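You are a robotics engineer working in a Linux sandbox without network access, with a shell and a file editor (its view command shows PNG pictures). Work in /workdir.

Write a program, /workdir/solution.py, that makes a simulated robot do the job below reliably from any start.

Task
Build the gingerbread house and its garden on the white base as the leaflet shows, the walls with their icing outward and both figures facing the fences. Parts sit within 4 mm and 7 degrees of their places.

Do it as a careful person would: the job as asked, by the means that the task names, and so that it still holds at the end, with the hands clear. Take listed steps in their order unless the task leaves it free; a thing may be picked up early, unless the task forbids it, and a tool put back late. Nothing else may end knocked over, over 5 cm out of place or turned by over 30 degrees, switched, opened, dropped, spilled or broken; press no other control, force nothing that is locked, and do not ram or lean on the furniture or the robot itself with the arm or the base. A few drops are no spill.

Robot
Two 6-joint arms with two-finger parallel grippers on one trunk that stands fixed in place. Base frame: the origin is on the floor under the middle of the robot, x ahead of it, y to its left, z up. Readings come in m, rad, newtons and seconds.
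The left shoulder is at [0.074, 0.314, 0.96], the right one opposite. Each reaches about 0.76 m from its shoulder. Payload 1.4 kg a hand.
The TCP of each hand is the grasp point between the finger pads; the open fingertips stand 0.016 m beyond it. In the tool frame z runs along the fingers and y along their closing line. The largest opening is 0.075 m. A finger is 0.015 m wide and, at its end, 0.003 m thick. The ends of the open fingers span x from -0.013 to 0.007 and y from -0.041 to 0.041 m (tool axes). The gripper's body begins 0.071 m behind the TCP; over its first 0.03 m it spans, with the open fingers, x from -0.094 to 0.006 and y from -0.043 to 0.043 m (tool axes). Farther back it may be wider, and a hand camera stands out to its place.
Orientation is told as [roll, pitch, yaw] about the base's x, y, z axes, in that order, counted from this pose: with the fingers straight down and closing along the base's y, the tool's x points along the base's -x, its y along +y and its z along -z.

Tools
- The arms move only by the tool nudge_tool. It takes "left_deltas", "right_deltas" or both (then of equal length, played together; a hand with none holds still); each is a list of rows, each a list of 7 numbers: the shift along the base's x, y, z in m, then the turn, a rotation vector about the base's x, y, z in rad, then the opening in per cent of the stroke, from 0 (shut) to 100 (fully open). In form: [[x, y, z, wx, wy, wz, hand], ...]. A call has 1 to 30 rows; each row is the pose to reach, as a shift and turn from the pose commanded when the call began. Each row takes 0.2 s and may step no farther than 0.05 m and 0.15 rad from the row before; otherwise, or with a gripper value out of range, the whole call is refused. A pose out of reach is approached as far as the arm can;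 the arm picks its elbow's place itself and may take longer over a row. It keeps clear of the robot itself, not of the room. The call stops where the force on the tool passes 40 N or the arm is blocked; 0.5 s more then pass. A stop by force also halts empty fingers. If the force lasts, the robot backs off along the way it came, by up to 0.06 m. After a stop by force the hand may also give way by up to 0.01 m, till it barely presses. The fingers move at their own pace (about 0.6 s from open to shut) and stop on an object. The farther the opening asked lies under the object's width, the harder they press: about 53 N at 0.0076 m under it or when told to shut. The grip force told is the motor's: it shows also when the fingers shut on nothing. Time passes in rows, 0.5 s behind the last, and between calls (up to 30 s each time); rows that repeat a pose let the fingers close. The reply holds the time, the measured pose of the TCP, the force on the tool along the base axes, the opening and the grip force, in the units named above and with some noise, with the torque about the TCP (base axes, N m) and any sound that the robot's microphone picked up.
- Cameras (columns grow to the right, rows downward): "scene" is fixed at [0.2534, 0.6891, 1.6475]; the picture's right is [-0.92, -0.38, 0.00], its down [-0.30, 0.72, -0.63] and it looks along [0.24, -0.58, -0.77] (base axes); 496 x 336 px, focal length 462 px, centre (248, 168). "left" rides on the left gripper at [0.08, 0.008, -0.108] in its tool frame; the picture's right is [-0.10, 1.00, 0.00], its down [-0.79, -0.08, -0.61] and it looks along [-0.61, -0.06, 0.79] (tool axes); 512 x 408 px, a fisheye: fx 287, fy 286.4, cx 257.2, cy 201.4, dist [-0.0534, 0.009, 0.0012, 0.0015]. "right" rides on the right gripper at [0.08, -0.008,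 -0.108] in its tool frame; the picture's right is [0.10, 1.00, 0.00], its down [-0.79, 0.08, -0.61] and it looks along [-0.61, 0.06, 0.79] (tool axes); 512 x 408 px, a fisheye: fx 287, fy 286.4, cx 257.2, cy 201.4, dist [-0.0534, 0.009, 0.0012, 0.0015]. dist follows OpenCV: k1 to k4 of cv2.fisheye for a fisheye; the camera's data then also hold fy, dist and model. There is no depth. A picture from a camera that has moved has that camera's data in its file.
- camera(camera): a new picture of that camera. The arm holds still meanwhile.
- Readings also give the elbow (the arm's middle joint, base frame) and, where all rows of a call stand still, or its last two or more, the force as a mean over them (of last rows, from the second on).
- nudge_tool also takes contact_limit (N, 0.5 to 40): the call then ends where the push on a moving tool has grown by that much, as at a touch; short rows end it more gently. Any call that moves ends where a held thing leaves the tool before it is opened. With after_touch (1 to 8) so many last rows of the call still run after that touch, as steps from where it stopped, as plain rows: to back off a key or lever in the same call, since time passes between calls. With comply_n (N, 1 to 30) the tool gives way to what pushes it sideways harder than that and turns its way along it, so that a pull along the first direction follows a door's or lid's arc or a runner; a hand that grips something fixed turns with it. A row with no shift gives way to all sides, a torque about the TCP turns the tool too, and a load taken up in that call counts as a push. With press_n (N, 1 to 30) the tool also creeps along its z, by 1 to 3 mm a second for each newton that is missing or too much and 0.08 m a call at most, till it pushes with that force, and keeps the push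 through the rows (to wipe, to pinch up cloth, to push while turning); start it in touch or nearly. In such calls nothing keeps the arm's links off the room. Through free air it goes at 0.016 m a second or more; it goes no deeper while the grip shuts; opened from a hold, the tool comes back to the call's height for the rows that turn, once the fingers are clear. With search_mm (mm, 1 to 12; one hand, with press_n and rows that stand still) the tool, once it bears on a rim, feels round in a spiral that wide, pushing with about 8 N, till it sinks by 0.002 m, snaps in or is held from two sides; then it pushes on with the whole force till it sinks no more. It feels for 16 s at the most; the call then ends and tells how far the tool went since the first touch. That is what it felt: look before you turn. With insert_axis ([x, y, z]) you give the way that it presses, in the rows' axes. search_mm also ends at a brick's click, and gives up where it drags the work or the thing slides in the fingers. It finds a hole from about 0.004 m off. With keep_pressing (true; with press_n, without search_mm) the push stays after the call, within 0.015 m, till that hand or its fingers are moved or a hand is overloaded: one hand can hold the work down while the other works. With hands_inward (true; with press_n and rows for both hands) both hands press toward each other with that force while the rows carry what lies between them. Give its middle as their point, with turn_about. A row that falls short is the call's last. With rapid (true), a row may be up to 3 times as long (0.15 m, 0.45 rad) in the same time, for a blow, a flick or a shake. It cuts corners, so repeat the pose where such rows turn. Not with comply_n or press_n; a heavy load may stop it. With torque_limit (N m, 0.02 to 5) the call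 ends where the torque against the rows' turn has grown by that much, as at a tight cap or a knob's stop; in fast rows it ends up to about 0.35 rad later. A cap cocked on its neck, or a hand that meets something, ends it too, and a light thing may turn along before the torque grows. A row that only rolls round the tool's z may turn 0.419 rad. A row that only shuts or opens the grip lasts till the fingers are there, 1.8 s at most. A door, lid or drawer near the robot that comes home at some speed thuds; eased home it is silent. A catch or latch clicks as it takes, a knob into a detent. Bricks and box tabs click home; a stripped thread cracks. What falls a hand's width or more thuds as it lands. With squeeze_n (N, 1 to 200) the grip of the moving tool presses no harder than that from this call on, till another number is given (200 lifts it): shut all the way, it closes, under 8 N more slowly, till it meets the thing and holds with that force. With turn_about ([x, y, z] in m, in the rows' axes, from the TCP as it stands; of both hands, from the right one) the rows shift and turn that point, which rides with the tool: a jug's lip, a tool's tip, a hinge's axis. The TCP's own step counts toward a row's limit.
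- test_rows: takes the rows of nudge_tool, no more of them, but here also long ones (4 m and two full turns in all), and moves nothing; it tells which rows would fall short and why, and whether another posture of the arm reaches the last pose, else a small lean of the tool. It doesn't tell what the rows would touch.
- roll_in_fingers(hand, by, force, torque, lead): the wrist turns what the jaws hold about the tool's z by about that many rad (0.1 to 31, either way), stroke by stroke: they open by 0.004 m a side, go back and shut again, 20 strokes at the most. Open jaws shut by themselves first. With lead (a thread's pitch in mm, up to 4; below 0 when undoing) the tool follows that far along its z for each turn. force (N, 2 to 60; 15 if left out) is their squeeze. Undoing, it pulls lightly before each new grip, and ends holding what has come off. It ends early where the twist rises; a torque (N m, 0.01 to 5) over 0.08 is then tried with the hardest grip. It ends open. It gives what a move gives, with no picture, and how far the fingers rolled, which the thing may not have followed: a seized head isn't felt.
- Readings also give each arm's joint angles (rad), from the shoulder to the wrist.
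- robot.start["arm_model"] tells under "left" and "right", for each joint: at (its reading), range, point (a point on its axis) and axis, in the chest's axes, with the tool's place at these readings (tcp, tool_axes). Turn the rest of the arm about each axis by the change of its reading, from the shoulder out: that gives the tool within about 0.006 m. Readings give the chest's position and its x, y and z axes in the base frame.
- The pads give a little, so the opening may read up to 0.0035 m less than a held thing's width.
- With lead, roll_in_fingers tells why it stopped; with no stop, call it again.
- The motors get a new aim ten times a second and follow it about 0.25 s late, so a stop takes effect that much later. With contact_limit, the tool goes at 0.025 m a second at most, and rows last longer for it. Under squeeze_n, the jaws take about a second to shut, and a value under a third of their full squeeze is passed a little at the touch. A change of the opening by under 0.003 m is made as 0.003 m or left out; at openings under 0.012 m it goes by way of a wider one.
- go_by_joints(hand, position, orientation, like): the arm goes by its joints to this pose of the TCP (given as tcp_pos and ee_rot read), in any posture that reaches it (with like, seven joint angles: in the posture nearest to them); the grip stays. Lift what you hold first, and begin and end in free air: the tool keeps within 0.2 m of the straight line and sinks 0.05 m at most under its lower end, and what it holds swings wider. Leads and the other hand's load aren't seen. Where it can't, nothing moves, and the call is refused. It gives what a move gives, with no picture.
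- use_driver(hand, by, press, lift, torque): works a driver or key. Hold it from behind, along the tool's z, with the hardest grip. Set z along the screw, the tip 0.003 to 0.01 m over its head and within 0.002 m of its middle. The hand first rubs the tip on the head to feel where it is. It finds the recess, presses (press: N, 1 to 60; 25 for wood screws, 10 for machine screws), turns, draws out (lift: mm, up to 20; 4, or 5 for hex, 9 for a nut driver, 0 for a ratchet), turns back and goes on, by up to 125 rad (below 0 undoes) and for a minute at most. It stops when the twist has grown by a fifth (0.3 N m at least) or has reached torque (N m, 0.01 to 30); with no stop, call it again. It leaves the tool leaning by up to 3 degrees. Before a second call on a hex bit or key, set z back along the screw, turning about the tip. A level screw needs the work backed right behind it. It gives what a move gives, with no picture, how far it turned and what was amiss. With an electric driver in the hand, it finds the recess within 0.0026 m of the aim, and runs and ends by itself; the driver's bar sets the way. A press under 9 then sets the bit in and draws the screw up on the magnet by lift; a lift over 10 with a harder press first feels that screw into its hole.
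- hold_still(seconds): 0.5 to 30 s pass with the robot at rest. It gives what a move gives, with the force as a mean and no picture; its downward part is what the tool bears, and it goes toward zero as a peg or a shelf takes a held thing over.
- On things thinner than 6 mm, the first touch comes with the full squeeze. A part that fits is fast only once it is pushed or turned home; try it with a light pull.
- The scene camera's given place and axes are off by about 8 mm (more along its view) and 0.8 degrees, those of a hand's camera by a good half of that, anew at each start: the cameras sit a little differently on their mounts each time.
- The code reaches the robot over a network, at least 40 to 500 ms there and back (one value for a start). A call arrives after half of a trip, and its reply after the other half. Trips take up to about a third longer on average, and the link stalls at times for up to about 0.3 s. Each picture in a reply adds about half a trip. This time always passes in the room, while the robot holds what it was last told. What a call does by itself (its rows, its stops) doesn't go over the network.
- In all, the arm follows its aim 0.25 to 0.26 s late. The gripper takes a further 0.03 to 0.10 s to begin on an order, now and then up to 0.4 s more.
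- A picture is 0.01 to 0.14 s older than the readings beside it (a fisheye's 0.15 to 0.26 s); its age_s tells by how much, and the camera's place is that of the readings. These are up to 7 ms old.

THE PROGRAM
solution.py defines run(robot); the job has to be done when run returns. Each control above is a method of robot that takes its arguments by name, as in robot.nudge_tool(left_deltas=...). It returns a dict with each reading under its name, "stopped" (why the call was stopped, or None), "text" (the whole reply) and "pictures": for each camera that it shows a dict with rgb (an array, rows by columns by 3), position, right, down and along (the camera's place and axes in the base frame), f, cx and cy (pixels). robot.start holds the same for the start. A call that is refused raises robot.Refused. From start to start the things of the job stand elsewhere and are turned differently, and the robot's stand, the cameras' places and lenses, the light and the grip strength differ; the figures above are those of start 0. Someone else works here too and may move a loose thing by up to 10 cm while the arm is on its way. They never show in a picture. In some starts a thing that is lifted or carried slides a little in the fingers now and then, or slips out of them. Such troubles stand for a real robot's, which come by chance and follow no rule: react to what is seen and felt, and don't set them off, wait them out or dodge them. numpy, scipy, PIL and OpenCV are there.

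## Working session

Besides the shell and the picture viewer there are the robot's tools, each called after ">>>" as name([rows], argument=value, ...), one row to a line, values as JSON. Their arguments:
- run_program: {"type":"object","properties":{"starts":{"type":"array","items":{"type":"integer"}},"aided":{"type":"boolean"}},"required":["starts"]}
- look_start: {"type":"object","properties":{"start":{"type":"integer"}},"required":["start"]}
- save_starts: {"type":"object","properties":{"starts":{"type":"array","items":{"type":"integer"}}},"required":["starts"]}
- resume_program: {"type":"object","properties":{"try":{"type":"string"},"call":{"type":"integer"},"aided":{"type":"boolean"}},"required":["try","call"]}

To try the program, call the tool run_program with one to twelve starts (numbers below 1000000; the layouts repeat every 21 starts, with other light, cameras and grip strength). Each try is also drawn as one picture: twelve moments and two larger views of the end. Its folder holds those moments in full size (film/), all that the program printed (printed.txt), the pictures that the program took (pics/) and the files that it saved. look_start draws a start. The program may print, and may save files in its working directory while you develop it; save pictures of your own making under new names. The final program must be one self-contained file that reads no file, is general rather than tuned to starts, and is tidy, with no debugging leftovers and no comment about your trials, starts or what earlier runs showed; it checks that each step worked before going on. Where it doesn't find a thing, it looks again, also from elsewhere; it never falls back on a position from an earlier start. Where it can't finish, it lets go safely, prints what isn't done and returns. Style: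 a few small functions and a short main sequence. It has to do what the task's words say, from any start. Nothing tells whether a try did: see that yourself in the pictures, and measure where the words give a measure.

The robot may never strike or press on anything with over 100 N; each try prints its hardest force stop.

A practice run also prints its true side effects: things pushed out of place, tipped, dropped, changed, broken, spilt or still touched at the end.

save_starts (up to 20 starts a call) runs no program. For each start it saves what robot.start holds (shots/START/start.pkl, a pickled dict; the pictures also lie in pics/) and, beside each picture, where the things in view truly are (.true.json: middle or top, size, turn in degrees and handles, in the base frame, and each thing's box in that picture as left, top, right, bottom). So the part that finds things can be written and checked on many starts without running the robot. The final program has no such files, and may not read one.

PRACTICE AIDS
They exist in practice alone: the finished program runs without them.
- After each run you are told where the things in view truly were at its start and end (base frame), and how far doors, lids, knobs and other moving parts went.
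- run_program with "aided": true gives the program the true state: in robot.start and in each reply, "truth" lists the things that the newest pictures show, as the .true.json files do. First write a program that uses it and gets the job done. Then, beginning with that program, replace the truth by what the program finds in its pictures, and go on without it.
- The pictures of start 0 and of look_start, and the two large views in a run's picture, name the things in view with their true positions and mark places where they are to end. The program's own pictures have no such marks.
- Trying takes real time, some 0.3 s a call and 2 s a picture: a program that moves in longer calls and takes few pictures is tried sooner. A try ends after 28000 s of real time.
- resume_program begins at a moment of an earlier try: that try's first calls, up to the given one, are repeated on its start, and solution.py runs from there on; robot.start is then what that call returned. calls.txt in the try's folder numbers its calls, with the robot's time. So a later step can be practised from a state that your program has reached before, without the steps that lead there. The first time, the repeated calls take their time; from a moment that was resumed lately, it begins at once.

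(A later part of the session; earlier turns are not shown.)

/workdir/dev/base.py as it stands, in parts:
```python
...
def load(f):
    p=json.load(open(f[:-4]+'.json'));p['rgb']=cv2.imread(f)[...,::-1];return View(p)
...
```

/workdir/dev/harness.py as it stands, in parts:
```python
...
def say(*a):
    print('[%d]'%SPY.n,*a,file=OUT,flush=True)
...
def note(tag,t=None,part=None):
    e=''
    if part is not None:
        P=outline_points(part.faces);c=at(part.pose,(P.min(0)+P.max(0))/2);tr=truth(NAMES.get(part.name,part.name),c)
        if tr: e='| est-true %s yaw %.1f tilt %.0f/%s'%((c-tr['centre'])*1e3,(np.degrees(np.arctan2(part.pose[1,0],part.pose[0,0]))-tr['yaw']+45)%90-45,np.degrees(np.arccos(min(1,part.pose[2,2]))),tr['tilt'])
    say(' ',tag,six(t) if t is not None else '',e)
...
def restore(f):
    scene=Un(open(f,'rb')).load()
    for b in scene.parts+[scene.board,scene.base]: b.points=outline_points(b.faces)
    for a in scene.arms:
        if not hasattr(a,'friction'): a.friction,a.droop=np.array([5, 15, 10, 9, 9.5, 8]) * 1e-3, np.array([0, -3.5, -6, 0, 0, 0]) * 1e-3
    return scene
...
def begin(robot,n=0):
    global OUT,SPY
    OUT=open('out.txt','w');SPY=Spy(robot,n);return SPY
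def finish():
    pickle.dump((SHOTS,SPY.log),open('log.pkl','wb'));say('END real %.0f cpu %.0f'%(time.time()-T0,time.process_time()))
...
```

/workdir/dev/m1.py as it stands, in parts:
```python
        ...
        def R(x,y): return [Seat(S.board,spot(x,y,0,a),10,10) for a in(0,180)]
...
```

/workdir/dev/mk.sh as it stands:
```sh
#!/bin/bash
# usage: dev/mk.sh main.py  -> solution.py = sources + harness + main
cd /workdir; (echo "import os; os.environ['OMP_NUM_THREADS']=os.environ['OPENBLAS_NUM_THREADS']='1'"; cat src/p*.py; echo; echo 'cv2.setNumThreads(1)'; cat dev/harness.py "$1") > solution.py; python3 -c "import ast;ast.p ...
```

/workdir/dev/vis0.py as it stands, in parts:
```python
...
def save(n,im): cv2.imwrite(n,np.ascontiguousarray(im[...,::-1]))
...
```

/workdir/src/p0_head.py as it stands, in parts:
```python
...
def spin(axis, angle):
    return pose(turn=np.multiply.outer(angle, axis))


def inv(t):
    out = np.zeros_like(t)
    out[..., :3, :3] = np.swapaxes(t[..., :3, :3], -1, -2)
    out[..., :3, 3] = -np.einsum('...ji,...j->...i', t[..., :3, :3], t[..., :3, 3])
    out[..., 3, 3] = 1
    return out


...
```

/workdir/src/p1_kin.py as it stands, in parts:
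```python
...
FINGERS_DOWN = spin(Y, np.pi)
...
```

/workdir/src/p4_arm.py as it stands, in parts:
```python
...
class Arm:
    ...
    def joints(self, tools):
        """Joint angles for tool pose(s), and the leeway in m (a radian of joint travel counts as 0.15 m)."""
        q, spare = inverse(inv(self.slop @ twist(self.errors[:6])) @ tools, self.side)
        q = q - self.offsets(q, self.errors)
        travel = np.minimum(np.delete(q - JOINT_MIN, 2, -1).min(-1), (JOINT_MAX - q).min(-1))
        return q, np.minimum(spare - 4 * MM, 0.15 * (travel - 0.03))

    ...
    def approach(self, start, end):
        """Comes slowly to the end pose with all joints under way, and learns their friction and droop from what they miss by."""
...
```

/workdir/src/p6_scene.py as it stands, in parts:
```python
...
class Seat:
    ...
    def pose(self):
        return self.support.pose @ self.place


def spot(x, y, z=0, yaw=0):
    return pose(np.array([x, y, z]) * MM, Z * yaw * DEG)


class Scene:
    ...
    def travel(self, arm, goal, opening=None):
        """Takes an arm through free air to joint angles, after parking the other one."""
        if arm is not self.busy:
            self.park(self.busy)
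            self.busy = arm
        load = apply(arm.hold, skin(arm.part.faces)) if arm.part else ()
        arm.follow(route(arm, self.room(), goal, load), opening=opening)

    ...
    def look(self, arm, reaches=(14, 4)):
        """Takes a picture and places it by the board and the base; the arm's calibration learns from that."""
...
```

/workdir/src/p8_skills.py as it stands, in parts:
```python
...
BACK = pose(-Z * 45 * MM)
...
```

```bash
cd /workdir; for s in 11 3 14; do echo == $s; tail -n +5 runs/019_start$s/out.txt | cut -c1-170; done
```

```text
== 11
[26] gable [ 0.  0. 80.] l c3.6 tilt 29 camup lean 0/0 open 25/25 to [84.  0.]
[29]   rest 0.32 [-0.1  0.1  0. ] [0.  1.7 0.1] | est-true [0.3 0.8 0. ] yaw 0.6 tilt 2/0
[30]   cage [-2.3  0.1 -1.8] [-0.  -0.4 -0.1] 
[31]   seen 0.41 [-2.7  0.  -2.3] [ 1.8 -0.3  0.9] | est-true [ 0.7  1.8 -0.2] yaw 0.6 tilt 0/0
[32]   cage [0.9 0.3 1.1] [0.2 0.4 0. ] 
[33]   seen 0.23 [0.2 0.5 0.9] [0.9 0.4 0.3] | est-true [ 0.1  2.3 -0.3] yaw 0.6 tilt 1/0
[35]   pinched 4.7 mm 50.6 N [0.8 1.5 0.5] [0.7 0.4 0.3] 
[36] STOPPED stopped in row 2 (left hand): the held thing left the tool; the commanded pose is now the measured one
[36] Traceback (most recent call last):
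  File "solution.py", line 1112, in run
    pick(S,p,l);checkpoint(S,'picked')
    ~~~~^^^^^^^
  File "solution.py", line 972, in pick
    arm.glide([pose(Z * (seat.depth + 22 * MM)) @ arm.tool], 0.25)
    ~~~~~~~~~^^^^^^^^^^^^^^^^^^^^^^^^^^^^^^^^^^^^^^^^^^^^^^^^^^^^^
  File "solution.py", line 622, in glide
    self.follow(path, pace, **options)
    ~~~~~~~~~~~^^^^^^^^^^^^^^^^^^^^^^^
  File "solution.py", line 614, in follow
    self.send(aims + [aims[-1], aims[-1], path[-1] + self.droop], **options)
    ~~~~~~~~~^^^^^^^^^^^^^^^^^^^^^^^^^^^^^^^^^^^^^^^^^^^^^^^^^^^^^^^^^^^^^^^
  File "solution.py", line 603, in send
    raise Trouble(f'the {self.name} arm was stopped: {reply["stopped"] or "out of reach"}')
<run_path>.Trouble: the left arm was stopped: stopped in row 2 (left hand): the held thing left the tool; the commanded pose is now the measured one

[36] END real 87 cpu 11
== 3
[26] gable [  0. -30.  70.] l c8.0 tilt 20 camdn lean -12/12 open 23/31 to [-14.   0.]
[28]   rest 0.60 [ 0.4 -1.  -0.3] [ 0.1  0.3 -0.1] | est-true [-0.2  3.6 -0.3] yaw 0.3 tilt 0/0
[29]   cage [-0.1  0.6  1. ] [-0.1 -0.1  0.2] 
[30]   seen 0.36 [0.2 1.  0.4] [-0.  -0.   0.2] | est-true [ 0.2  3.8 -0.4] yaw 0.3 tilt 0/0
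[31]   leant [ 0.5  0.  -0.1] [-0.2  0.  -0. ] 
[33]   pinched 6.3 mm 15.1 N [ 0.7 -1.3  0.2] [ 0.1  0.  -0.2] 
[34]   lifted 6.3 mm 15.7 N  
[34] CHECKPOINT picked real 92 cpu 11 clock 117
[37]   hold 0.74 [ 0.8  1.8 -0.1] [ 2.  -0.4 -0.1] | est-true [ 2.9  3.8 -0.6] yaw 0.6 tilt 12/12
[38]   hover [ 2.1 -1.2 18. ] [ 0.  -0.4 -0.1] 
[39]   hold 0.72 [ 0.8  2.7 -0.5] [ 2.5 -0.5 -0.2] | est-true [ 2.7  4.1 -1.2] yaw 0.2 tilt 11/12
[39]   seen [ 1.2 -0.2 17.8] [ 0.5 -0.6 -0.2] 
[40]   hover [ 1.  -0.6 16.1] [-0.2 -0.2 -0. ] 
[41]   hold 0.66 [0.8 4.  0. ] [ 3.2 -0.5 -0.1] | est-true [ 3.2  3.5 -0.6] yaw -0.7 tilt 12/13
[41]   seen [ 0.4  0.5 16.5] [ 0.5 -0.4 -0.1] 
[42]   down [-0.5  0.3 12.1] [ 0.6 -0.1  0. ] 
[44]   wiggled [-0.7  3.2  6.6] [ 0.9 -0.1 -0.2] 
[45]   home [0.  2.8 6.2] [ 0.5  0.1 -0.1] 
[46]   hold 0.63 [0.7 4.4 0. ] [ 3.5 -0.4 -0.1] | est-true [ 3.3  3.8 -0.6] yaw 0.3 tilt 12/13
[46]   seen [-1.1  4.2  6.5] [ 0.8  0.1 -0.3] 
[50]   placed 0.81 [ 0.6 -0.4 -0.4] [ 0.1 -0.8  0.4] | est-true [ 2.   5.6 -0.4] yaw 0.8 tilt 1/0
[50] CHECKPOINT put real 149 cpu 14 clock 164
[50] gable [ 0.  0. 94.] r c5.5 tilt 70 camdn lean 0/9 open 25/21 to [84.  0.]
[53]   rest 0.34 [-0.1 -0.1 -0.6] [-0.  -0.4  0.2] | est-true [ 1.8  4.3 -0.6] yaw 0.7 tilt 0/0
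[54]   cage [-2.6 -2.3 -0.5] [-0.  -0.2 -0.3] 
[55]   seen 0.34 [-2.2 -3.2 -1.1] [ 0.3 -0.5 -0.6] | est-true [1.9 4.  0.2] yaw 0.8 tilt 1/0
[56]   cage [-2.9 -2.  -2.6] [ 0.4  0.  -0.3] 
[57]   seen 0.30 [-2.7 -1.9 -0.9] [ 0.2 -0.  -0.2] | est-true [2.2 3.4 0.2] yaw 0.7 tilt 1/0
[58]   cage [-2.1 -1.  -0.4] [ 0.2 -0.  -0.4] 
[59]   seen 0.16 [-1.7 -4.2 -0.2] [-0.4  0.   1.6] | est-true [1.2 3.4 0.3] yaw 0.8 tilt 2/0
[61]   pinched 4.0 mm 53.6 N [-1.9 -3.2  0.2] [-0.4  0.1  1.5] 
[62] STOPPED stopped in row 1 (right hand): the held thing left the tool; the commanded pose is now the measured one
[62] Traceback (most recent call last):
  File "solution.py", line 1112, in run
    pick(S,p,l);checkpoint(S,'picked')
    ~~~~^^^^^^^
  File "solution.py", line 972, in pick
    arm.glide([pose(Z * (seat.depth + 22 * MM)) @ arm.tool], 0.25)
    ~~~~~~~~~^^^^^^^^^^^^^^^^^^^^^^^^^^^^^^^^^^^^^^^^^^^^^^^^^^^^^
  File "solution.py", line 622, in glide
    self.follow(path, pace, **options)
    ~~~~~~~~~~~^^^^^^^^^^^^^^^^^^^^^^^
  File "solution.py", line 614, in follow
    self.send(aims + [aims[-1], aims[-1], path[-1] + self.droop], **options)
    ~~~~~~~~~^^^^^^^^^^^^^^^^^^^^^^^^^^^^^^^^^^^^^^^^^^^^^^^^^^^^^^^^^^^^^^^
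  File "solution.py", line 603, in send
    raise Trouble(f'the {self.name} arm was stopped: {reply["stopped"] or "out of reach"}')
<run_path>.Trouble: the right arm was stopped: stopped in row 1 (right hand): the held thing left the tool; the commanded pose is now the measured one

[62] END real 185 cpu 18
== 14
[26] gable [ 0.  0. 80.] l c4.9 tilt 29 camup lean -3/6 open 18/20 to [84.  0.]
[29]   rest 0.46 [0.2 0.2 0. ] [-0.   0.4  0. ] | est-true [7.8 2.2 0. ] yaw 0.4 tilt 0/0
[30]   cage [-1.  -0.4  1.3] [0.2 0.2 0.1] 
[31]   seen 0.34 [-0.8 -0.3  1.3] [-0.1  0.1  0. ] | est-true [ 7.9  2.3 -0. ] yaw 0.4 tilt 0/0
[32]   leant [-0.1 -0.4  0.8] [-0.  -0.1 -0.1] 
[34]   pinched 5.1 mm 45.1 N [ 0.2 -0.1  0.9] [-0.1 -0.2 -0.3] 
[35]   lifted 5.1 mm 10.7 N  
[35] CHECKPOINT picked real 86 cpu 10 clock 110
[38]   hold 0.31 [ 0.4 -3.5 -0. ] [-1.1 -0.  -0.3] | est-true [11.4  1.5 -0.8] yaw 0.2 tilt 5/6
[39]   hover [ 2.4 -1.4 12.4] [-0.4 -0.7 -0.1] 
[40]   hold 0.23 [ 1.7 -6.7 -1.2] [-2.5 -0.1 -0.8] | est-true [10.6  2.8 -2.4] yaw -0.1 tilt 6/6
[40]   seen [ 1.6 -4.8 11.8] [-1.5 -0.6 -0.4] 
[41]   hover [ 1.6 -2.7 14.4] [-0.2 -0.5  0.1] 
[42]   hold 0.53 [ 1.9 -7.2 -1.6] [-2.5 -0.1 -0.9] | est-true [10.4  4.  -2.7] yaw 0.4 tilt 6/7
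[42]   seen [ 1.4 -2.4 13.5] [-0.1 -0.4 -0. ] 
[43]   hover [-0.5  0.5 23.7] [0.1 0.3 0. ] 
[44]   hold 0.41 [ 1.9 -7.1 -1.8] [-2.3  0.  -0.9] | est-true [10.6  3.6 -3.9] yaw 0.5 tilt 6/8
[44]   seen [-1.6  0.6 24.4] [ 0.5  0.4 -0. ] 
[45]   hover [ 0.1  0.6 18.1] [-0.1 -0.   0.1] 
[46]   hold 0.53 [ 1.7 -7.4 -2.1] [-2.3  0.1 -1. ] | est-true [10.3  3.8 -3.9] yaw 0.6 tilt 6/7
[46]   seen [-0.8 -0.1 18.4] [0.  0.2 0.2] 
[47]   down [-0.9  1.1  6.9] [0.1 0.2 0.3] 
[48]   home [-0.3  2.9 10. ] [ 0.4  0.4 -0.4] 
[49]   hold 0.57 [ 1.6 -7.5 -2.2] [-2.3  0.1 -1. ] | est-true [11.   5.  -4.4] yaw 0.1 tilt 7/8
[49]   seen [-1.8  2.4  9.9] [ 0.7  0.5 -0.5] 
[53]   placed 0.72 [ 0.1  0.1 -0.3] [ 0.4 -0.7  0.8] | est-true [10.1  6.8 -7.3] yaw 1.3 tilt 1/9
[53] CHECKPOINT put real 137 cpu 14 clock 151
[53] gable [ 0.  0. 80.] l c3.9 tilt 39 camdn lean -6/0 open 19/25 to [-14.   0.]
[56]   rest 0.52 [ 0.5 -0.2 -0.1] [-0.   0.6 -0. ] | est-true [ 8.2  2.2 -0.1] yaw 0.3 tilt 1/0
[57]   cage [-8.2  4.2 -7.9] [-1.1 -0.3  1.2] 
[58]   seen 0.11 [-8.1 -2.2 -9.3] [-4.  -0.2  3.5] | est-true [ 6.9  1.9 -0.1] yaw 0.2 tilt 4/5
[60]   cage [ -4.2   5.9 -11.4] [-1.6 -0.1  0.8] 
[61]   seen 0.15 [ -0.9  -2.5 -11.5] [-3.9  0.1  2.7] | est-true [8.2 2.9 0.7] yaw 0.0 tilt 7/9
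[62]   cage [14.4  4.4 20.7] [-2.4  0.4  2.1] 
[63]   seen 0.30 [14.2 -0.4 20.9] [-4.6  0.5  4. ] | est-true [9.3 4.1 0.5] yaw 0.1 tilt 10/10
[65]   leant [ 3.8 -3.6  6.2] [ 0.7 -0.2 -0.8] 
[67]   pinched 6.4 mm 15.1 N [ 4.  -3.   5.8] [ 0.7 -0.2 -0.7] 
[68]   lifted 6.4 mm 14.8 N  
[68] CHECKPOINT picked real 190 cpu 18 clock 197
[70]   hold 0.77 [ 1.4 -3.9  6.5] [-1.9 -0.4 -0.7] | est-true [10.   1.8  0. ] yaw -0.3 tilt 1/1
[71]   hover [-1.8  2.4 17.8] [0.7 0.2 0. ] 
[72]   hold 0.86 [ 1.5 -4.   6.2] [-1.7 -0.3 -0.8] | est-true [ 9.2  0.1 -0.8] yaw -0.4 tilt 1/3
[72]   seen [-0.5  6.  17.2] [ 0.8 -0.   0.3] 
[73]   hover [ 1.4 -0.5 21.5] [-0.1 -0.2  0. ] 
[74]   hold 0.82 [ 1.4 -4.2  5.8] [-1.5 -0.2 -0.8] | est-true [ 9.1 -0.5 -1.3] yaw 0.4 tilt 0/2
[74]   seen [ 0.6  0.9 20.7] [ 0.2 -0.1  0.1] 
[75]   down [ 1.  -0.8 11.1] [ 0.  -0.4  0. ] 
[76]   wiggled [ 2.4 -3.2  8.1] [-0.5 -0.7 -0.2] 
[77]   home [ 2.1 -3.9  7.8] [-0.7 -0.6 -0.2] 
[78]   hold 0.50 [ 1.1 -3.3  6.2] [-0.6 -0.1 -0.8] | est-true [10.2 -1.1 -0.9] yaw -0.0 tilt 1/5
[78]   seen [ 0.8 -2.6  8.1] [ 0.2 -0.6 -0.4] 
[81]   placed 0.39 [ 0.4 -0.4  2. ] [ 0.2  0.2 -0.2] | est-true [ 9.3  1.5 -4. ] yaw 0.2 tilt 0/8
[81] CHECKPOINT put real 229 cpu 20 clock 225
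[81] wall [  0. -16.  52.] l c4.4 tilt 39 camdn lean 0/-3 open 25/17 to [ 35. -44.]
[83]   rest 0.60 [ 0.1  0.1 -0.2] [ 0.  -0.6  0.1] | est-true [ 7.2  1.3 -0.2] yaw 0.5 tilt 1/0
[84]   cage [-2.2  2.7 -1.4] [-0.2  0.1  0.5] 
[85]   seen 0.42 [ 0.3  2.  -0.9] [-0.6 -0.   0.2] | est-true [ 7.4  1.3 -0.2] yaw 0.0 tilt 1/0
[87]   pinched 6.1 mm 12.7 N [-0.8 -0.9 -0.3] [-0.  -0.1 -0.7] 
[88]   lifted 6.1 mm 13.2 N  
[88] CHECKPOINT picked real 249 cpu 24 clock 243
[88] Traceback (most recent call last):
  File "solution.py", line 1113, in run
    put(S,p,l);checkpoint(S,'put')
    ~~~^^^^^^^
  File "solution.py", line 985, in put
    scene.travel(arm, arm.joints(tool(seat.way[0]))[0])
    ~~~~~~~~~~~~^^^^^^^^^^^^^^^^^^^^^^^^^^^^^^^^^^^^^^^
  File "solution.py", line 759, in travel
    arm.follow(route(arm, self.room(), goal, load), opening=opening)
               ~~~~~^^^^^^^^^^^^^^^^^^^^^^^^^^^^^^
  File "solution.py", line 711, in route
    raise Trouble(f'the {arm.name} arm has no free way')
<run_path>.Trouble: the left arm has no free way

[88] END real 249 cpu 25
```

```bash
cd /workdir && cat > tmp/g.py <<'E'
import pickle,sys,numpy as np
for run,a,b in (('019_start11',32,36),('019_start3',31,34),('019_start3',58,62),('019_start14',32,35),('019_start14',65,68),('019_start14',84,88)):
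    SH,LOG=pickle.load(open('runs/%s/log.pkl'%run,'rb'));print(run)
    for n,kw,r in LOG:
        if a<=n<=b:
            k=[x for x in kw if 'deltas' in x][0];arm=k.split('_')[0];rows=np.array(kw[k])
            print(' ',n,len(rows),'cmd %.2f'%(rows[-1,6]*.75),'max shift %.2f'%(abs(rows[:,:3]).max()*1e3),'t',r['clock'],r[arm+'_opening'],r[arm+'_grip_force'],r['text'][:110].replace('\n',' | '))
E
python3 tmp/g.py
```

```text
019_start11
  32 18 cmd 25.00 max shift 41.61 t 106.0 0.0252 0.0 clock: 106.0 | left_tcp_pos: [0.479, 0.2489, 0.8373] | left_ee_rot: [-0.037, 0.515, -1.559] | left_wrist_force: [3.6
  34 1 cmd 9.50 max shift 0.00 t 107.5 0.0101 0.1 clock: 107.5 | left_tcp_pos: [0.479, 0.249, 0.8374] | left_ee_rot: [-0.038, 0.515, -1.559] | left_wrist_force: [0.9,
  35 1 cmd 4.20 max shift 0.00 t 109.1 0.0047 50.6 clock: 109.1 | left_tcp_pos: [0.479, 0.249, 0.8375] | left_ee_rot: [-0.037, 0.515, -1.559] | left_wrist_force: [0.9,
  36 7 cmd 4.20 max shift 42.08 t 110.0 0.0034 51.0 clock: 110.0 | left_tcp_pos: [0.4799, 0.2473, 0.8512] | left_ee_rot: [-0.03, 0.511, -1.557] | left_wrist_force: [0.3
019_start3
  31 13 cmd 23.10 max shift 15.89 t 111.8 0.0227 0.0 clock: 111.8 | left_tcp_pos: [0.5635, 0.1625, 0.8273] | left_ee_rot: [-0.199, -0.33, 1.655] | left_wrist_force: [5.1
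  32 1 cmd 9.50 max shift 0.00 t 113.2 0.0097 0.4 clock: 113.2 | left_tcp_pos: [0.5637, 0.1625, 0.8271] | left_ee_rot: [-0.199, -0.33, 1.655] | left_wrist_force: [0.7
  33 1 cmd 4.20 max shift 0.00 t 114.6 0.0063 15.1 clock: 114.6 | left_tcp_pos: [0.5649, 0.1624, 0.8272] | left_ee_rot: [-0.205, -0.33, 1.657] | left_wrist_force: [0.4
  34 7 cmd 4.20 max shift 41.64 t 117.0 0.0063 15.7 clock: 117.0 | left_tcp_pos: [0.5644, 0.1633, 0.8567] | left_ee_rot: [-0.203, -0.33, 1.657] | left_wrist_force: [3.2
019_start3
  58 26 cmd 25.00 max shift 44.65 t 203.0 0.025 0.1 clock: 203.0 | left_tcp_pos: [0.2432, 0.5005, 0.995] | left_ee_rot: [0.016, -0.012, 0.002] | left_wrist_force: [0.0,
  60 1 cmd 9.50 max shift 0.00 t 205.5 0.01 0.1 clock: 205.5 | left_tcp_pos: [0.2431, 0.5005, 0.995] | left_ee_rot: [0.016, -0.012, 0.002] | left_wrist_force: [-0.6
  61 1 cmd 4.20 max shift 0.00 t 207.4 0.004 53.6 clock: 207.4 | left_tcp_pos: [0.2431, 0.5005, 0.995] | left_ee_rot: [0.016, -0.012, 0.002] | left_wrist_force: [-0.3
  62 7 cmd 4.20 max shift 49.20 t 208.8 0.003 54.0 clock: 208.8 | left_tcp_pos: [0.2434, 0.5005, 0.995] | left_ee_rot: [0.017, -0.014, 0.002] | left_wrist_force: [-0.1
019_start14
  32 6 cmd 18.63 max shift 5.25 t 105.2 0.0189 0.1 clock: 105.2 | left_tcp_pos: [0.5222, 0.2398, 0.8388] | left_ee_rot: [0.105, 0.494, -1.51] | left_wrist_force: [0.5,
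  33 1 cmd 9.50 max shift 0.00 t 106.4 0.0099 0.0 clock: 106.4 | left_tcp_pos: [0.5221, 0.2399, 0.8389] | left_ee_rot: [0.106, 0.494, -1.508] | left_wrist_force: [-1.
  34 1 cmd 4.20 max shift 0.00 t 107.7 0.0051 45.1 clock: 107.7 | left_tcp_pos: [0.5225, 0.2401, 0.8389] | left_ee_rot: [0.108, 0.492, -1.506] | left_wrist_force: [1.3
  35 7 cmd 4.20 max shift 41.95 t 109.8 0.0051 10.7 clock: 109.8 | left_tcp_pos: [0.5231, 0.2398, 0.8699] | left_ee_rot: [0.112, 0.489, -1.504] | left_wrist_force: [-0.
019_start14
  65 2 cmd 19.83 max shift 3.06 t 192.9 0.0195 0.1 clock: 192.9 | left_tcp_pos: [0.5765, 0.2506, 0.8351] | left_ee_rot: [0.164, -0.707, -1.669] | left_wrist_force: [4.
  66 1 cmd 9.50 max shift 0.00 t 193.9 0.009 0.0 clock: 193.9 | left_tcp_pos: [0.5772, 0.2508, 0.8354] | left_ee_rot: [0.168, -0.707, -1.672] | left_wrist_force: [4.
  67 1 cmd 4.20 max shift 0.00 t 195.1 0.0064 15.1 clock: 195.1 | left_tcp_pos: [0.5771, 0.2511, 0.8354] | left_ee_rot: [0.166, -0.707, -1.67] | left_wrist_force: [1.2
  68 7 cmd 4.20 max shift 30.37 t 197.2 0.0064 14.8 clock: 197.2 | left_tcp_pos: [0.5766, 0.2509, 0.8604] | left_ee_rot: [0.157, -0.705, -1.665] | left_wrist_force: [2.
019_start14
  84 18 cmd 25.00 max shift 37.63 t 237.4 0.0253 0.1 clock: 237.4 | left_tcp_pos: [0.4221, 0.2347, 0.8147] | left_ee_rot: [0.063, -0.703, -1.607] | left_wrist_force: [0.
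  86 1 cmd 9.50 max shift 0.00 t 239.6 0.0086 0.6 clock: 239.6 | left_tcp_pos: [0.422, 0.2348, 0.8147] | left_ee_rot: [0.063, -0.703, -1.606] | left_wrist_force: [-0.
  87 1 cmd 4.20 max shift 0.00 t 241.2 0.0061 12.7 clock: 241.2 | left_tcp_pos: [0.419, 0.2349, 0.8145] | left_ee_rot: [0.042, -0.705, -1.588] | left_wrist_force: [1.3
  88 7 cmd 4.20 max shift 38.61 t 243.4 0.0061 13.2 clock: 243.4 | left_tcp_pos: [0.4203, 0.2359, 0.8421] | left_ee_rot: [0.037, -0.705, -1.583] | left_wrist_force: [4.
```

```bash
cd /workdir && cat > tmp/g.py <<'E'
import pickle,sys,numpy as np
for run in ('014_start11','015_start11','016_start11','017_start11'):
    SH,LOG=pickle.load(open('runs/%s/log.pkl'%run,'rb'));print(run);last=None;o=[]
    for n,kw,r in LOG:
        ks=[x for x in kw if 'deltas' in x]
        if not ks: continue
        k=ks[0];arm=k.split('_')[0];rows=np.array(kw[k]);c=rows[-1,6]*.75
        if c<24: o.append('%.1f%s>%.1f/%.0f'%(c,'s%s'%kw['squeeze_n'] if 'squeeze_n' in kw else '',r[arm+'_opening']*1e3,r[arm+'_grip_force']))
        elif o: print('  ',' '.join(o));o=[]
    print('  ',' '.join(o))
E
python3 tmp/g.py; python3 -c "
import pickle
SH,LOG=pickle.load(open('/workdir/runs/019_start11/log.pkl','rb'))
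print([r['text'] for n,kw,r in LOG if n==35][0])"
```

```text
014_start11
   0.0s3>6.0/28 0.0s5>6.0/8 0.0s7>6.0/8 0.0s9>6.0/8 0.0s11>6.0/7 0.0s13>5.7/14 0.0s15>5.7/14 0.0s18>5.7/14 0.0s21>5.5/20 0.0s24>5.5/25 0.0s28>5.5/25 0.0s34>4.9/29
   0.0s3>6.5/13 0.0s5>5.5/6 0.0s7>5.5/6 0.0s9>5.5/6 0.0s11>5.2/10 0.0s13>5.2/10 0.0s15>5.2/14 0.0s18>5.2/15 0.0s21>4.9/20 0.0s24>4.9/25 0.0s28>4.9/25 0.0s34>4.9/30
   0.0s3>6.0/33 0.0s5>4.7/5 0.0s7>4.7/6 0.0s9>4.4/9 0.0s11>4.4/10 0.0s13>4.4/10 0.0s15>4.4/14 0.0s18>4.4/14 0.0s21>3.9/19 0.0s24>3.4/22 0.0s28>2.9/24 0.0s34>2.6/30
   0.0s3>6.0/25 0.0s5>6.2/7 0.0s7>6.2/7 0.0s9>6.2/7 0.0s11>6.0/10 0.0s13>6.0/10 0.0s15>6.0/14 0.0s18>6.0/15 0.0s21>6.0/19 0.0s24>5.7/25 0.0s28>5.7/25 0.0s34>5.2/29
   0.0s3>11.7/2 0.0s5>8.6/29 0.0s7>8.6/29 0.0s9>8.6/28 0.0s11>8.6/28 0.0s13>8.6/28 0.0s15>8.6/28 0.0s18>8.6/28 0.0s21>8.6/28 0.0s24>8.6/28 0.0s28>8.6/28 0.0s34>8.1/28
   0.0s3>19.5/2 0.0s5>18.5/5 0.0s7>18.5/5 0.0s9>18.5/6 0.0s11>17.9/8 0.0s13>17.7/13 0.0s15>17.7/13 0.0s18>17.4/19 0.0s21>17.4/19 0.0s24>16.9/23 0.0s28>16.6/24 0.0s34>16.1/28
   0.0s3>30.2/1 0.0s5>29.6/7 0.0s7>29.6/6 0.0s9>29.6/6 0.0s11>29.4/10 0.0s13>29.4/10 0.0s15>29.4/14 0.0s18>29.4/14 0.0s21>29.1/19 0.0s24>29.1/25 0.0s28>29.1/25 0.0s34>28.9/30
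   
015_start11
   5.5>6.0/0
016_start11
   5.5>4.4/34 5.5>4.4/34 5.5>4.4/34 15.0>15.3/0 4.5>4.9/2 4.5>4.9/2 15.0>15.1/0 4.0>4.9/4 4.0>4.9/4 15.0>14.8/0 4.5>4.7/6 4.5>4.7/5 15.0>14.8/0 0.0s9>4.4/13 0.0>4.4/13 15.0>15.3/0 0.0s12>4.2/16 0.0>4.2/16 15.0>15.1/0 0.0s9>4.2/18 0.0>4.2/17 15.0>15.1/0
   5.5>6.0/0 5.5>6.0/0 5.5>6.0/0 15.0>15.1/0 4.5>4.7/3 4.5>4.7/3 15.0>14.8/0 4.0>4.7/5 4.0>4.7/5 15.0>14.6/0 4.5>5.2/0 4.5>5.2/0 15.0>15.1/0
   0.0s9>6.2/10 0.0>6.2/10 15.0>15.3/0 0.0s12>4.9/10 0.0>4.9/9 15.0>14.8/0 0.0s9>4.4/10 0.0>4.4/11 15.0>15.3/0
   17.5>14.3/45 17.5>16.9/0 17.5>16.9/0
   16.5>16.1/1 16.5>16.1/0
   16.0>16.1/1 16.0>16.1/0
   16.5>16.4/0 16.5>16.4/0
   0.0s9>14.8/10 0.0>14.8/10
   0.0s12>14.8/10 0.0>14.8/10
   0.0s9>14.8/10 0.0>14.8/10
   
017_start11
   9.5>10.1/0 4.5>6.0/10 4.5>6.0/10
   9.5>10.1/0 4.5>6.0/10 4.5>6.0/9
   9.5>10.1/0 4.5>6.0/9 4.5>6.0/10
   9.5>10.1/0 4.5>6.0/10 4.5>6.0/9
   9.5>10.1/0 4.5>6.0/10 4.5>6.0/10
   9.5>10.1/0 4.5>6.0/10 4.5>6.0/10
   0.0s7>4.9/6 0.0>4.9/5
   0.0s7>4.4/6 0.0>4.4/6
   0.0s7>3.6/51 0.0>3.4/7
   0.0s7>3.4/9 0.0>3.4/10
   0.0s7>3.4/11 0.0>3.4/10
   0.0s7>3.4/11 0.0>3.4/11
   0.0s7>18.2/9 0.0>18.2/9
   0.0s7>18.2/8 0.0>17.9/8
   0.0s7>18.2/7 0.0>18.2/6
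   0.0s7>18.2/7 0.0>18.2/7
   0.0s7>18.2/8 0.0>18.2/8
   0.0s7>18.2/8 0.0>17.9/8
   21.5>21.1/0 16.5>18.2/10 16.5>17.9/11
   21.5>21.1/0 16.5>18.2/10 16.5>17.9/10
   21.5>21.1/0 16.5>18.2/10 16.5>17.9/10
   21.5>21.1/0 16.5>17.9/11 16.5>17.9/11
   21.5>21.1/0 16.5>18.2/10 16.5>17.9/10
   21.5>21.1/0 16.5>18.2/10 16.5>17.9/10
   
clock: 109.1
left_tcp_pos: [0.479, 0.249, 0.8375]
left_ee_rot: [-0.037, 0.515, -1.559]
left_wrist_force: [0.9, -0.3, 0.0]
left_mean force: [0.0, -0.25, -0.26]
left_torque: [0.04, 0.02, -0.03]
left_opening: 0.0047
left_grip_force: 50.6
left_joint angles: [0.38, 0.97, 0.0, 1.152, 1.271, 2.026, -1.108]
left_elbow: [0.2811, 0.2111, 1.109]
right_tcp_pos: [0.2415, -0.5, 0.9923]
right_ee_rot: [-0.007, -0.005, -0.002]
right_wrist_force: [0.4, 0.4, 0.4]
right_mean force: [0.2, 0.08, -0.04]
right_torque: [-0.01, 0.0, -0.03]
right_opening: 0.0749
right_grip_force: 0.0
right_joint angles: [-0.724, 0.103, 0.0, 1.669, 1.361, 1.573, -0.723]
right_elbow: [0.0953, -0.331, 1.223]
left joints allow a turn about the tool's z of: [0.873, -3.316]
chest position: [0.0001, -0.0001, 0.9599]
chest axes: [[1.0, 0.0, 0.0], [0.0, 1.0, 0.0], [0.0, 0.0, 1.0]]
```

```bash
cd /workdir && grep CHECK runs/019_start11/out.txt | head -1; cat > dev/m2.py <<'E'
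def run(robot):
    robot=begin(robot,26)
    try:
        S=restore('/workdir/runs/019_start11/ck_26.pkl');L,R=S.arms
        T=S.board.pose@spot(-180,-105,17)@spin(Z,-np.pi/2)@FINGERS_DOWN
        S.travel(R,R.joints(T@BACK)[0],0.06);S.look(R)
        for _ in range(2): R.approach(T@BACK,T)
        note('at',inv(T)@R.tool)
        rng=np.random.default_rng(0)
        def J(a,b,rows=1):
            r=robot.nudge_tool(right_deltas=[[0,0,0,0,0,0,a/.75]]*rows,left_deltas=[[0,0,0,0,0,0,b/.75]]*rows)
            return r['right_opening']*1e3,r['right_grip_force'],r['left_opening']*1e3,r['left_grip_force'],r['clock']
        for i in range(84):
            A=[1.5,2,2.5,3,4,6,12][i%7];B=[1.5,2.5,3.5][i//7%3]
            o=[J(58,25),J(40+A,7+A),J(40-B,7-B),J(40-B,7-B)]
            say('A %.1f B %.1f'%(A,B),'|'.join('%.1f/%2.0f'%x[:2] for x in o[1:]),' air','|'.join('%.1f/%2.0f'%x[2:4] for x in o[1:]),'dt %.1f %.1f'%(o[1][4]-o[0][4],o[2][4]-o[1][4]))
    except Exception: say(traceback.format_exc())
    finally: finish()
E
dev/mk.sh dev/m2.py
```

```text
[26] CHECKPOINT calibrated real 68 cpu 9 clock 86
```

>>> resume_program(try="019_start11", call=26)

```text
start 11: the program ran to its end; ended at 450 s after 343 calls; force stops 0; side effects: ginger board is still touched; picture: runs/020_start11/film.png
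truly, at the start (base frame, m): gingerbread gable middle [0.535, 0.245, 0.807], turned -90.0 degrees; gingerbread wall middle [0.425, 0.245, 0.784], turned -90.0 degrees; gingerbread roof panel middle [0.437, -0.248, 0.764], turned 0.0 degrees; gingerbread figure middle [0.31, 0.287, 0.787], turned -90.0 degrees; wafer fence middle [0.28, 0.055, 0.772], turned -90.0 degrees; gingerbread gable middle [0.48, 0.245, 0.807], turned -90.0 degrees; gingerbread wall middle [0.37, 0.245, 0.784], turned -90.0 degrees; gingerbread roof panel middle [0.567, -0.23, 0.764], turned -71.0 degrees; gingerbread figure middle [0.31, 0.203, 0.787], turned -90.0 degrees; wafer fence middle [0.28, -0.055, 0.772], turned -90.0 degrees; chocolate chimney middle [0.344, -0.194, 0.772], turned 81.0 degrees; forked tree half middle [0.28, -0.165, 0.792], turned -90.0 degrees; pointed tree half middle [0.28, -0.268, 0.799], turned -90.0 degrees; peppermint stick middle [0.35, -0.285, 0.787], turned -90.0 degrees; pastry board middle [0.42, 0.0, 0.754], turned -90.0 degrees; grooved house base middle [0.46, 0.0, 0.763], turned -90.0 degrees
truly, at the end (base frame, m): gingerbread gable middle [0.535, 0.245, 0.807], turned -90.0 degrees; gingerbread wall middle [0.425, 0.245, 0.784], turned -90.0 degrees; gingerbread roof panel middle [0.438, -0.248, 0.764], turned 0.0 degrees; wafer fence middle [0.28, 0.055, 0.772], turned -90.0 degrees; gingerbread gable middle [0.48, 0.245, 0.807], turned -90.0 degrees; gingerbread wall middle [0.37, 0.245, 0.784], turned -90.0 degrees; gingerbread roof panel middle [0.568, -0.23, 0.764], turned -71.0 degrees; gingerbread figure middle [0.31, 0.203, 0.787], turned -90.0 degrees; wafer fence middle [0.28, -0.055, 0.772], turned -90.0 degrees; forked tree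 half middle [0.28, -0.165, 0.792], turned -90.0 degrees; pastry board middle [0.42, 0.0, 0.754], turned -90.0 degrees; grooved house base middle [0.46, 0.0, 0.763], turned -90.0 degrees
```

```bash
cd /workdir && sort -k3,3n -k5,5n runs/020_start11/out.txt | cut -d' ' -f2- | head -90
```

```text
  at [-0.3 -4.4 -0.5] [ 0.1  0.1 -5.1] 
END real 435 cpu 2
A 1.5 B 1.5 41.6/ 2|41.3/19|41.3/19  air 7.5/ 0|4.9/ 0|4.9/ 0 dt 1.0 1.0
A 1.5 B 1.5 41.6/ 2|41.3/19|41.3/19  air 9.1/ 0|6.0/ 0|6.0/ 0 dt 1.0 1.3
A 1.5 B 1.5 41.6/ 2|41.3/18|41.3/19  air 7.5/ 0|5.2/ 0|5.2/ 0 dt 1.0 1.0
A 1.5 B 1.5 41.6/ 4|41.3/19|41.3/19  air 8.6/ 0|5.2/ 0|5.2/ 0 dt 1.0 1.0
A 1.5 B 2.5 41.6/ 2|41.1/28|41.1/28  air 8.1/ 0|4.4/ 0|4.4/ 0 dt 1.0 1.2
A 1.5 B 2.5 41.6/ 2|41.1/28|41.1/29  air 8.6/ 0|4.4/ 0|4.4/ 0 dt 1.0 1.0
A 1.5 B 2.5 41.6/ 2|41.1/28|41.1/28  air 8.6/ 0|5.2/ 0|5.2/ 0 dt 1.0 1.2
A 1.5 B 2.5 41.6/ 2|41.1/28|41.1/28  air 8.6/ 0|4.4/ 0|4.4/ 0 dt 1.0 1.0
A 1.5 B 3.5 41.6/ 1|41.1/33|41.1/34  air 7.8/ 0|3.9/ 0|3.9/ 0 dt 1.0 1.2
A 1.5 B 3.5 41.6/ 2|41.1/34|41.1/34  air 8.3/ 0|2.6/ 0|2.6/ 0 dt 1.0 1.2
A 1.5 B 3.5 41.6/ 2|41.1/30|41.1/30  air 8.3/ 0|4.4/ 0|4.4/ 0 dt 1.0 1.5
A 1.5 B 3.5 41.6/ 1|41.1/34|41.1/33  air 8.1/ 0|4.2/ 0|4.2/ 0 dt 1.0 1.2
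A 2.0 B 1.5 42.4/ 0|41.3/21|41.3/20  air 8.1/ 0|6.2/ 0|6.2/ 0 dt 1.0 1.2
A 2.0 B 1.5 42.4/ 0|41.3/20|41.3/20  air 9.9/ 0|5.5/ 0|5.5/ 0 dt 1.0 1.2
A 2.0 B 1.5 42.4/ 0|41.3/21|41.3/20  air 8.3/ 0|4.4/ 0|4.4/ 0 dt 1.1 1.3
A 2.0 B 1.5 42.4/ 0|41.3/20|41.3/20  air 8.6/ 0|4.7/ 0|4.7/ 0 dt 1.0 1.3
A 2.0 B 2.5 42.1/ 0|41.1/25|41.1/25  air 8.6/ 0|4.4/ 0|4.4/ 0 dt 1.0 1.2
A 2.0 B 2.5 42.1/ 0|41.1/25|41.1/25  air 8.6/ 0|5.5/ 0|5.5/ 0 dt 1.0 1.0
A 2.0 B 2.5 42.1/ 0|41.1/25|41.1/25  air 8.3/ 0|4.4/ 0|4.4/ 0 dt 1.0 1.2
A 2.0 B 2.5 42.1/ 0|41.3/26|41.3/26  air 8.8/ 0|4.9/ 0|4.9/ 0 dt 1.0 1.0
A 2.0 B 3.5 42.1/ 0|41.1/30|41.1/31  air 9.6/ 0|3.1/ 0|3.1/ 0 dt 1.0 1.6
A 2.0 B 3.5 42.1/ 0|41.1/30|41.1/30  air 9.1/ 0|3.6/ 0|3.6/ 0 dt 1.0 1.2
A 2.0 B 3.5 42.1/ 0|41.1/29|41.1/30  air 9.1/ 0|3.6/ 0|3.6/ 0 dt 1.0 1.3
A 2.0 B 3.5 42.1/ 0|41.1/30|41.1/30  air 8.3/ 0|2.6/ 0|2.6/ 0 dt 1.0 1.0
A 2.5 B 1.5 42.4/ 0|41.3/20|41.3/20  air 10.1/ 0|6.2/ 0|6.2/ 0 dt 1.0 1.2
A 2.5 B 1.5 42.4/ 0|41.3/20|41.3/20  air 9.1/ 0|5.5/ 0|5.5/ 0 dt 1.0 1.4
A 2.5 B 1.5 42.4/ 0|41.3/20|41.3/20  air 9.1/ 0|6.2/ 0|6.2/ 0 dt 1.0 1.3
A 2.5 B 1.5 42.4/ 0|41.3/21|41.3/20  air 9.1/ 0|5.7/ 0|5.7/ 0 dt 1.0 1.3
A 2.5 B 2.5 42.1/ 0|41.1/25|41.1/25  air 8.8/ 0|3.6/ 0|3.6/ 0 dt 1.0 1.0
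A 2.5 B 2.5 42.1/ 0|41.1/25|41.1/25  air 8.8/ 0|5.2/ 0|5.2/ 0 dt 1.0 1.2
A 2.5 B 2.5 42.1/ 0|41.1/25|41.1/25  air 9.1/ 0|4.2/ 0|4.2/ 0 dt 1.0 1.2
A 2.5 B 2.5 42.4/ 0|41.3/25|41.3/25  air 9.9/ 0|3.9/ 0|3.9/ 0 dt 1.0 1.0
A 2.5 B 3.5 42.1/ 0|41.1/31|41.1/30  air 9.4/ 0|2.9/ 0|2.9/ 0 dt 1.0 1.5
A 2.5 B 3.5 42.1/ 0|41.1/30|41.1/30  air 10.1/ 0|4.4/ 0|4.4/ 0 dt 1.0 1.5
A 2.5 B 3.5 42.1/ 0|41.1/30|41.1/30  air 9.4/ 0|2.9/ 0|2.9/ 0 dt 1.0 1.5
A 2.5 B 3.5 42.1/ 0|41.1/30|41.1/30  air 9.1/ 0|3.9/ 0|3.9/ 0 dt 1.0 1.2
A 3.0 B 1.5 43.4/ 0|41.3/20|41.3/20  air 10.4/ 0|4.7/ 0|4.7/ 0 dt 1.1 1.2
A 3.0 B 1.5 43.4/ 0|41.3/20|41.3/21  air 10.4/ 0|4.7/ 0|4.7/ 0 dt 1.0 1.0
A 3.0 B 1.5 43.4/ 0|41.1/20|41.1/20  air 10.1/ 0|6.0/ 0|6.0/ 0 dt 1.0 1.2
A 3.0 B 1.5 43.4/ 0|41.3/20|41.3/20  air 9.6/ 0|5.5/ 0|5.5/ 0 dt 1.1 1.0
A 3.0 B 2.5 43.2/ 0|41.1/25|41.1/25  air 9.6/ 0|4.9/ 0|4.9/ 0 dt 1.0 1.0
A 3.0 B 2.5 43.2/ 0|41.1/25|41.1/25  air 10.1/ 0|4.4/ 0|4.4/ 0 dt 1.0 1.0
A 3.0 B 2.5 43.2/ 0|41.1/25|41.1/25  air 10.1/ 0|4.4/ 0|4.4/ 0 dt 1.0 0.9
A 3.0 B 2.5 43.4/ 0|41.3/25|41.3/25  air 9.9/ 0|3.9/ 0|3.9/ 0 dt 1.0 1.1
A 3.0 B 3.5 43.2/ 0|41.1/30|41.1/30  air 9.6/ 0|3.1/ 0|3.1/ 0 dt 1.0 1.5
A 3.0 B 3.5 43.2/ 0|41.1/30|41.1/31  air 10.4/ 0|2.9/ 0|2.9/ 0 dt 1.0 1.5
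A 3.0 B 3.5 43.2/ 0|41.1/30|41.1/30  air 9.6/ 0|3.4/ 0|3.4/ 0 dt 1.0 1.5
A 3.0 B 3.5 43.2/ 0|41.1/30|41.1/31  air 9.6/ 0|3.1/ 0|3.1/ 0 dt 1.0 1.5
A 4.0 B 1.5 44.2/ 0|41.3/20|41.3/21  air 10.7/ 0|5.2/ 0|5.2/ 0 dt 1.0 1.0
A 4.0 B 1.5 44.2/ 0|41.3/20|41.3/20  air 10.9/ 0|5.7/ 0|5.7/ 0 dt 1.0 1.0
A 4.0 B 1.5 44.2/ 0|41.3/20|41.3/20  air 10.9/ 0|5.7/ 0|5.7/ 0 dt 1.0 1.0
A 4.0 B 1.5 44.5/ 0|41.3/20|41.3/21  air 11.4/ 0|4.7/ 0|4.7/ 0 dt 1.0 1.0
A 4.0 B 2.5 44.2/ 0|41.1/25|41.1/25  air 10.9/ 0|3.9/ 0|3.9/ 0 dt 1.0 1.0
A 4.0 B 2.5 44.2/ 0|41.1/26|41.1/26  air 11.4/ 0|4.7/ 0|4.7/ 0 dt 1.0 1.0
A 4.0 B 2.5 44.2/ 0|41.1/25|41.1/24  air 11.2/ 0|4.4/ 0|4.4/ 0 dt 1.0 1.0
A 4.0 B 2.5 44.2/ 0|41.3/26|41.3/26  air 10.9/ 0|3.9/ 0|3.9/ 0 dt 1.0 1.0
A 4.0 B 3.5 44.2/ 0|41.1/30|41.1/30  air 11.2/ 0|4.2/ 0|4.2/ 0 dt 1.0 1.5
A 4.0 B 3.5 44.2/ 0|41.1/31|41.1/31  air 10.9/ 0|3.6/ 0|3.6/ 0 dt 1.0 1.6
A 4.0 B 3.5 44.2/ 0|41.1/30|41.1/31  air 11.4/ 0|2.9/ 0|2.9/ 0 dt 1.0 1.6
A 4.0 B 3.5 44.2/ 0|41.1/31|41.1/31  air 11.2/ 0|4.4/ 0|4.4/ 0 dt 1.0 1.0
A 6.0 B 1.5 46.3/ 0|41.3/20|41.3/20  air 13.3/ 0|4.4/ 0|4.4/ 0 dt 1.0 0.8
A 6.0 B 1.5 46.3/ 0|41.3/20|41.3/20  air 12.5/ 0|5.2/ 0|5.2/ 0 dt 1.2 1.0
A 6.0 B 1.5 46.3/ 0|41.3/20|41.3/20  air 12.7/ 0|5.7/ 0|5.7/ 0 dt 1.0 1.0
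A 6.0 B 1.5 46.3/ 0|41.3/20|41.3/21  air 12.7/ 0|5.7/ 0|5.7/ 0 dt 0.8 1.0
A 6.0 B 2.5 46.3/ 0|41.1/25|41.1/25  air 13.0/ 0|3.9/ 0|3.9/ 0 dt 1.0 1.0
A 6.0 B 2.5 46.3/ 0|41.1/25|41.1/25  air 12.7/ 0|3.6/ 0|3.6/ 0 dt 1.0 1.0
A 6.0 B 2.5 46.3/ 0|41.1/25|41.1/26  air 12.5/ 0|5.2/ 0|5.2/ 0 dt 1.0 1.0
A 6.0 B 2.5 46.3/ 0|41.3/25|41.3/25  air 12.7/ 0|3.4/ 0|3.4/ 0 dt 1.0 1.0
A 6.0 B 3.5 46.3/ 0|41.1/31|41.1/31  air 13.3/ 0|4.4/ 0|4.4/ 0 dt 0.8 1.5
A 6.0 B 3.5 46.3/ 0|41.1/31|41.1/30  air 12.5/ 0|3.4/ 0|3.4/ 0 dt 0.8 1.5
A 6.0 B 3.5 46.0/ 0|41.1/30|41.1/30  air 13.0/ 0|3.9/ 0|3.9/ 0 dt 1.0 1.5
A 6.0 B 3.5 46.0/ 0|41.1/31|41.1/30  air 13.3/ 0|2.6/ 0|2.6/ 0 dt 1.0 1.6
A 12.0 B 1.5 52.5/ 0|41.3/20|41.3/19  air 18.5/ 0|5.2/ 0|5.2/ 0 dt 1.0 1.0
A 12.0 B 1.5 52.3/ 0|41.3/20|41.3/20  air 19.0/ 0|6.2/ 0|6.2/ 0 dt 1.1 1.0
A 12.0 B 1.5 52.3/ 0|41.3/20|41.3/20  air 18.7/ 0|5.2/ 0|5.2/ 0 dt 0.8 1.2
A 12.0 B 1.5 52.3/ 0|41.3/20|41.3/20  air 18.7/ 0|5.2/ 0|5.2/ 0 dt 1.0 1.0
A 12.0 B 2.5 52.3/ 0|41.1/25|41.1/25  air 19.0/ 0|3.9/ 0|3.9/ 0 dt 1.0 1.0
A 12.0 B 2.5 52.3/ 0|41.1/25|41.1/25  air 18.7/ 0|5.2/ 0|5.2/ 0 dt 1.0 1.0
A 12.0 B 2.5 52.3/ 0|41.1/25|41.1/25  air 19.0/ 0|4.2/ 0|4.2/ 0 dt 1.0 1.0
A 12.0 B 2.5 52.3/ 0|41.3/25|41.3/25  air 18.5/ 0|4.9/ 0|4.9/ 0 dt 0.8 1.0
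A 12.0 B 3.5 52.3/ 0|41.1/30|41.1/30  air 19.5/ 0|2.9/ 0|2.9/ 0 dt 1.0 1.6
A 12.0 B 3.5 52.3/ 0|41.1/30|41.1/30  air 19.2/ 0|2.6/ 0|2.6/ 0 dt 1.0 1.6
A 12.0 B 3.5 52.0/ 0|41.1/30|41.1/30  air 19.0/ 0|3.9/ 0|3.9/ 0 dt 1.0 1.5
A 12.0 B 3.5 52.0/ 0|41.1/30|41.1/30  air 18.7/ 0|3.1/ 0|3.1/ 0 dt 1.0 1.5
```

```bash
cd /workdir && cat > dev/m2.py <<'E'
def run(robot):
    robot=begin(robot,0);D=[]
    try:
        rng=np.random.default_rng(int(abs(robot.start['left_tcp_pos'][1])*1e4));cur=np.array([75.,75.])
        for i in range(260):
            mode=i//2%3 if i%2 else 0
            t=rng.uniform(1,16,2) if i%2 else rng.uniform(8,30,2)
            if i%2: t=np.minimum(t,cur-3.2)
            if i>200: t=t+30*(i%2==0)+(i%2)*rng.uniform(0,25)
            n=[1,6,6][mode]
            path=np.linspace(cur,t,n+1)[1:]
            rows=lambda k:[[0,0,(1e-3*(-1)**j if mode==2 else 0) * (j<n-1),0,0,0,p[k]/.75] for j,p in enumerate(path)]
            c0=D[-1][-1] if D else 0
            r=robot.nudge_tool(left_deltas=rows(0),right_deltas=rows(1))
            D.append((mode,*cur,*t,r['left_opening']*1e3,r['right_opening']*1e3,r['left_grip_force'],r['right_grip_force'],r['clock']-c0,r['clock']));cur=t
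        np.save('D.npy',np.array(D))
    except Exception: say(traceback.format_exc())
    finally: finish()
E
dev/mk.sh dev/m2.py
```

```text
(no output)
```

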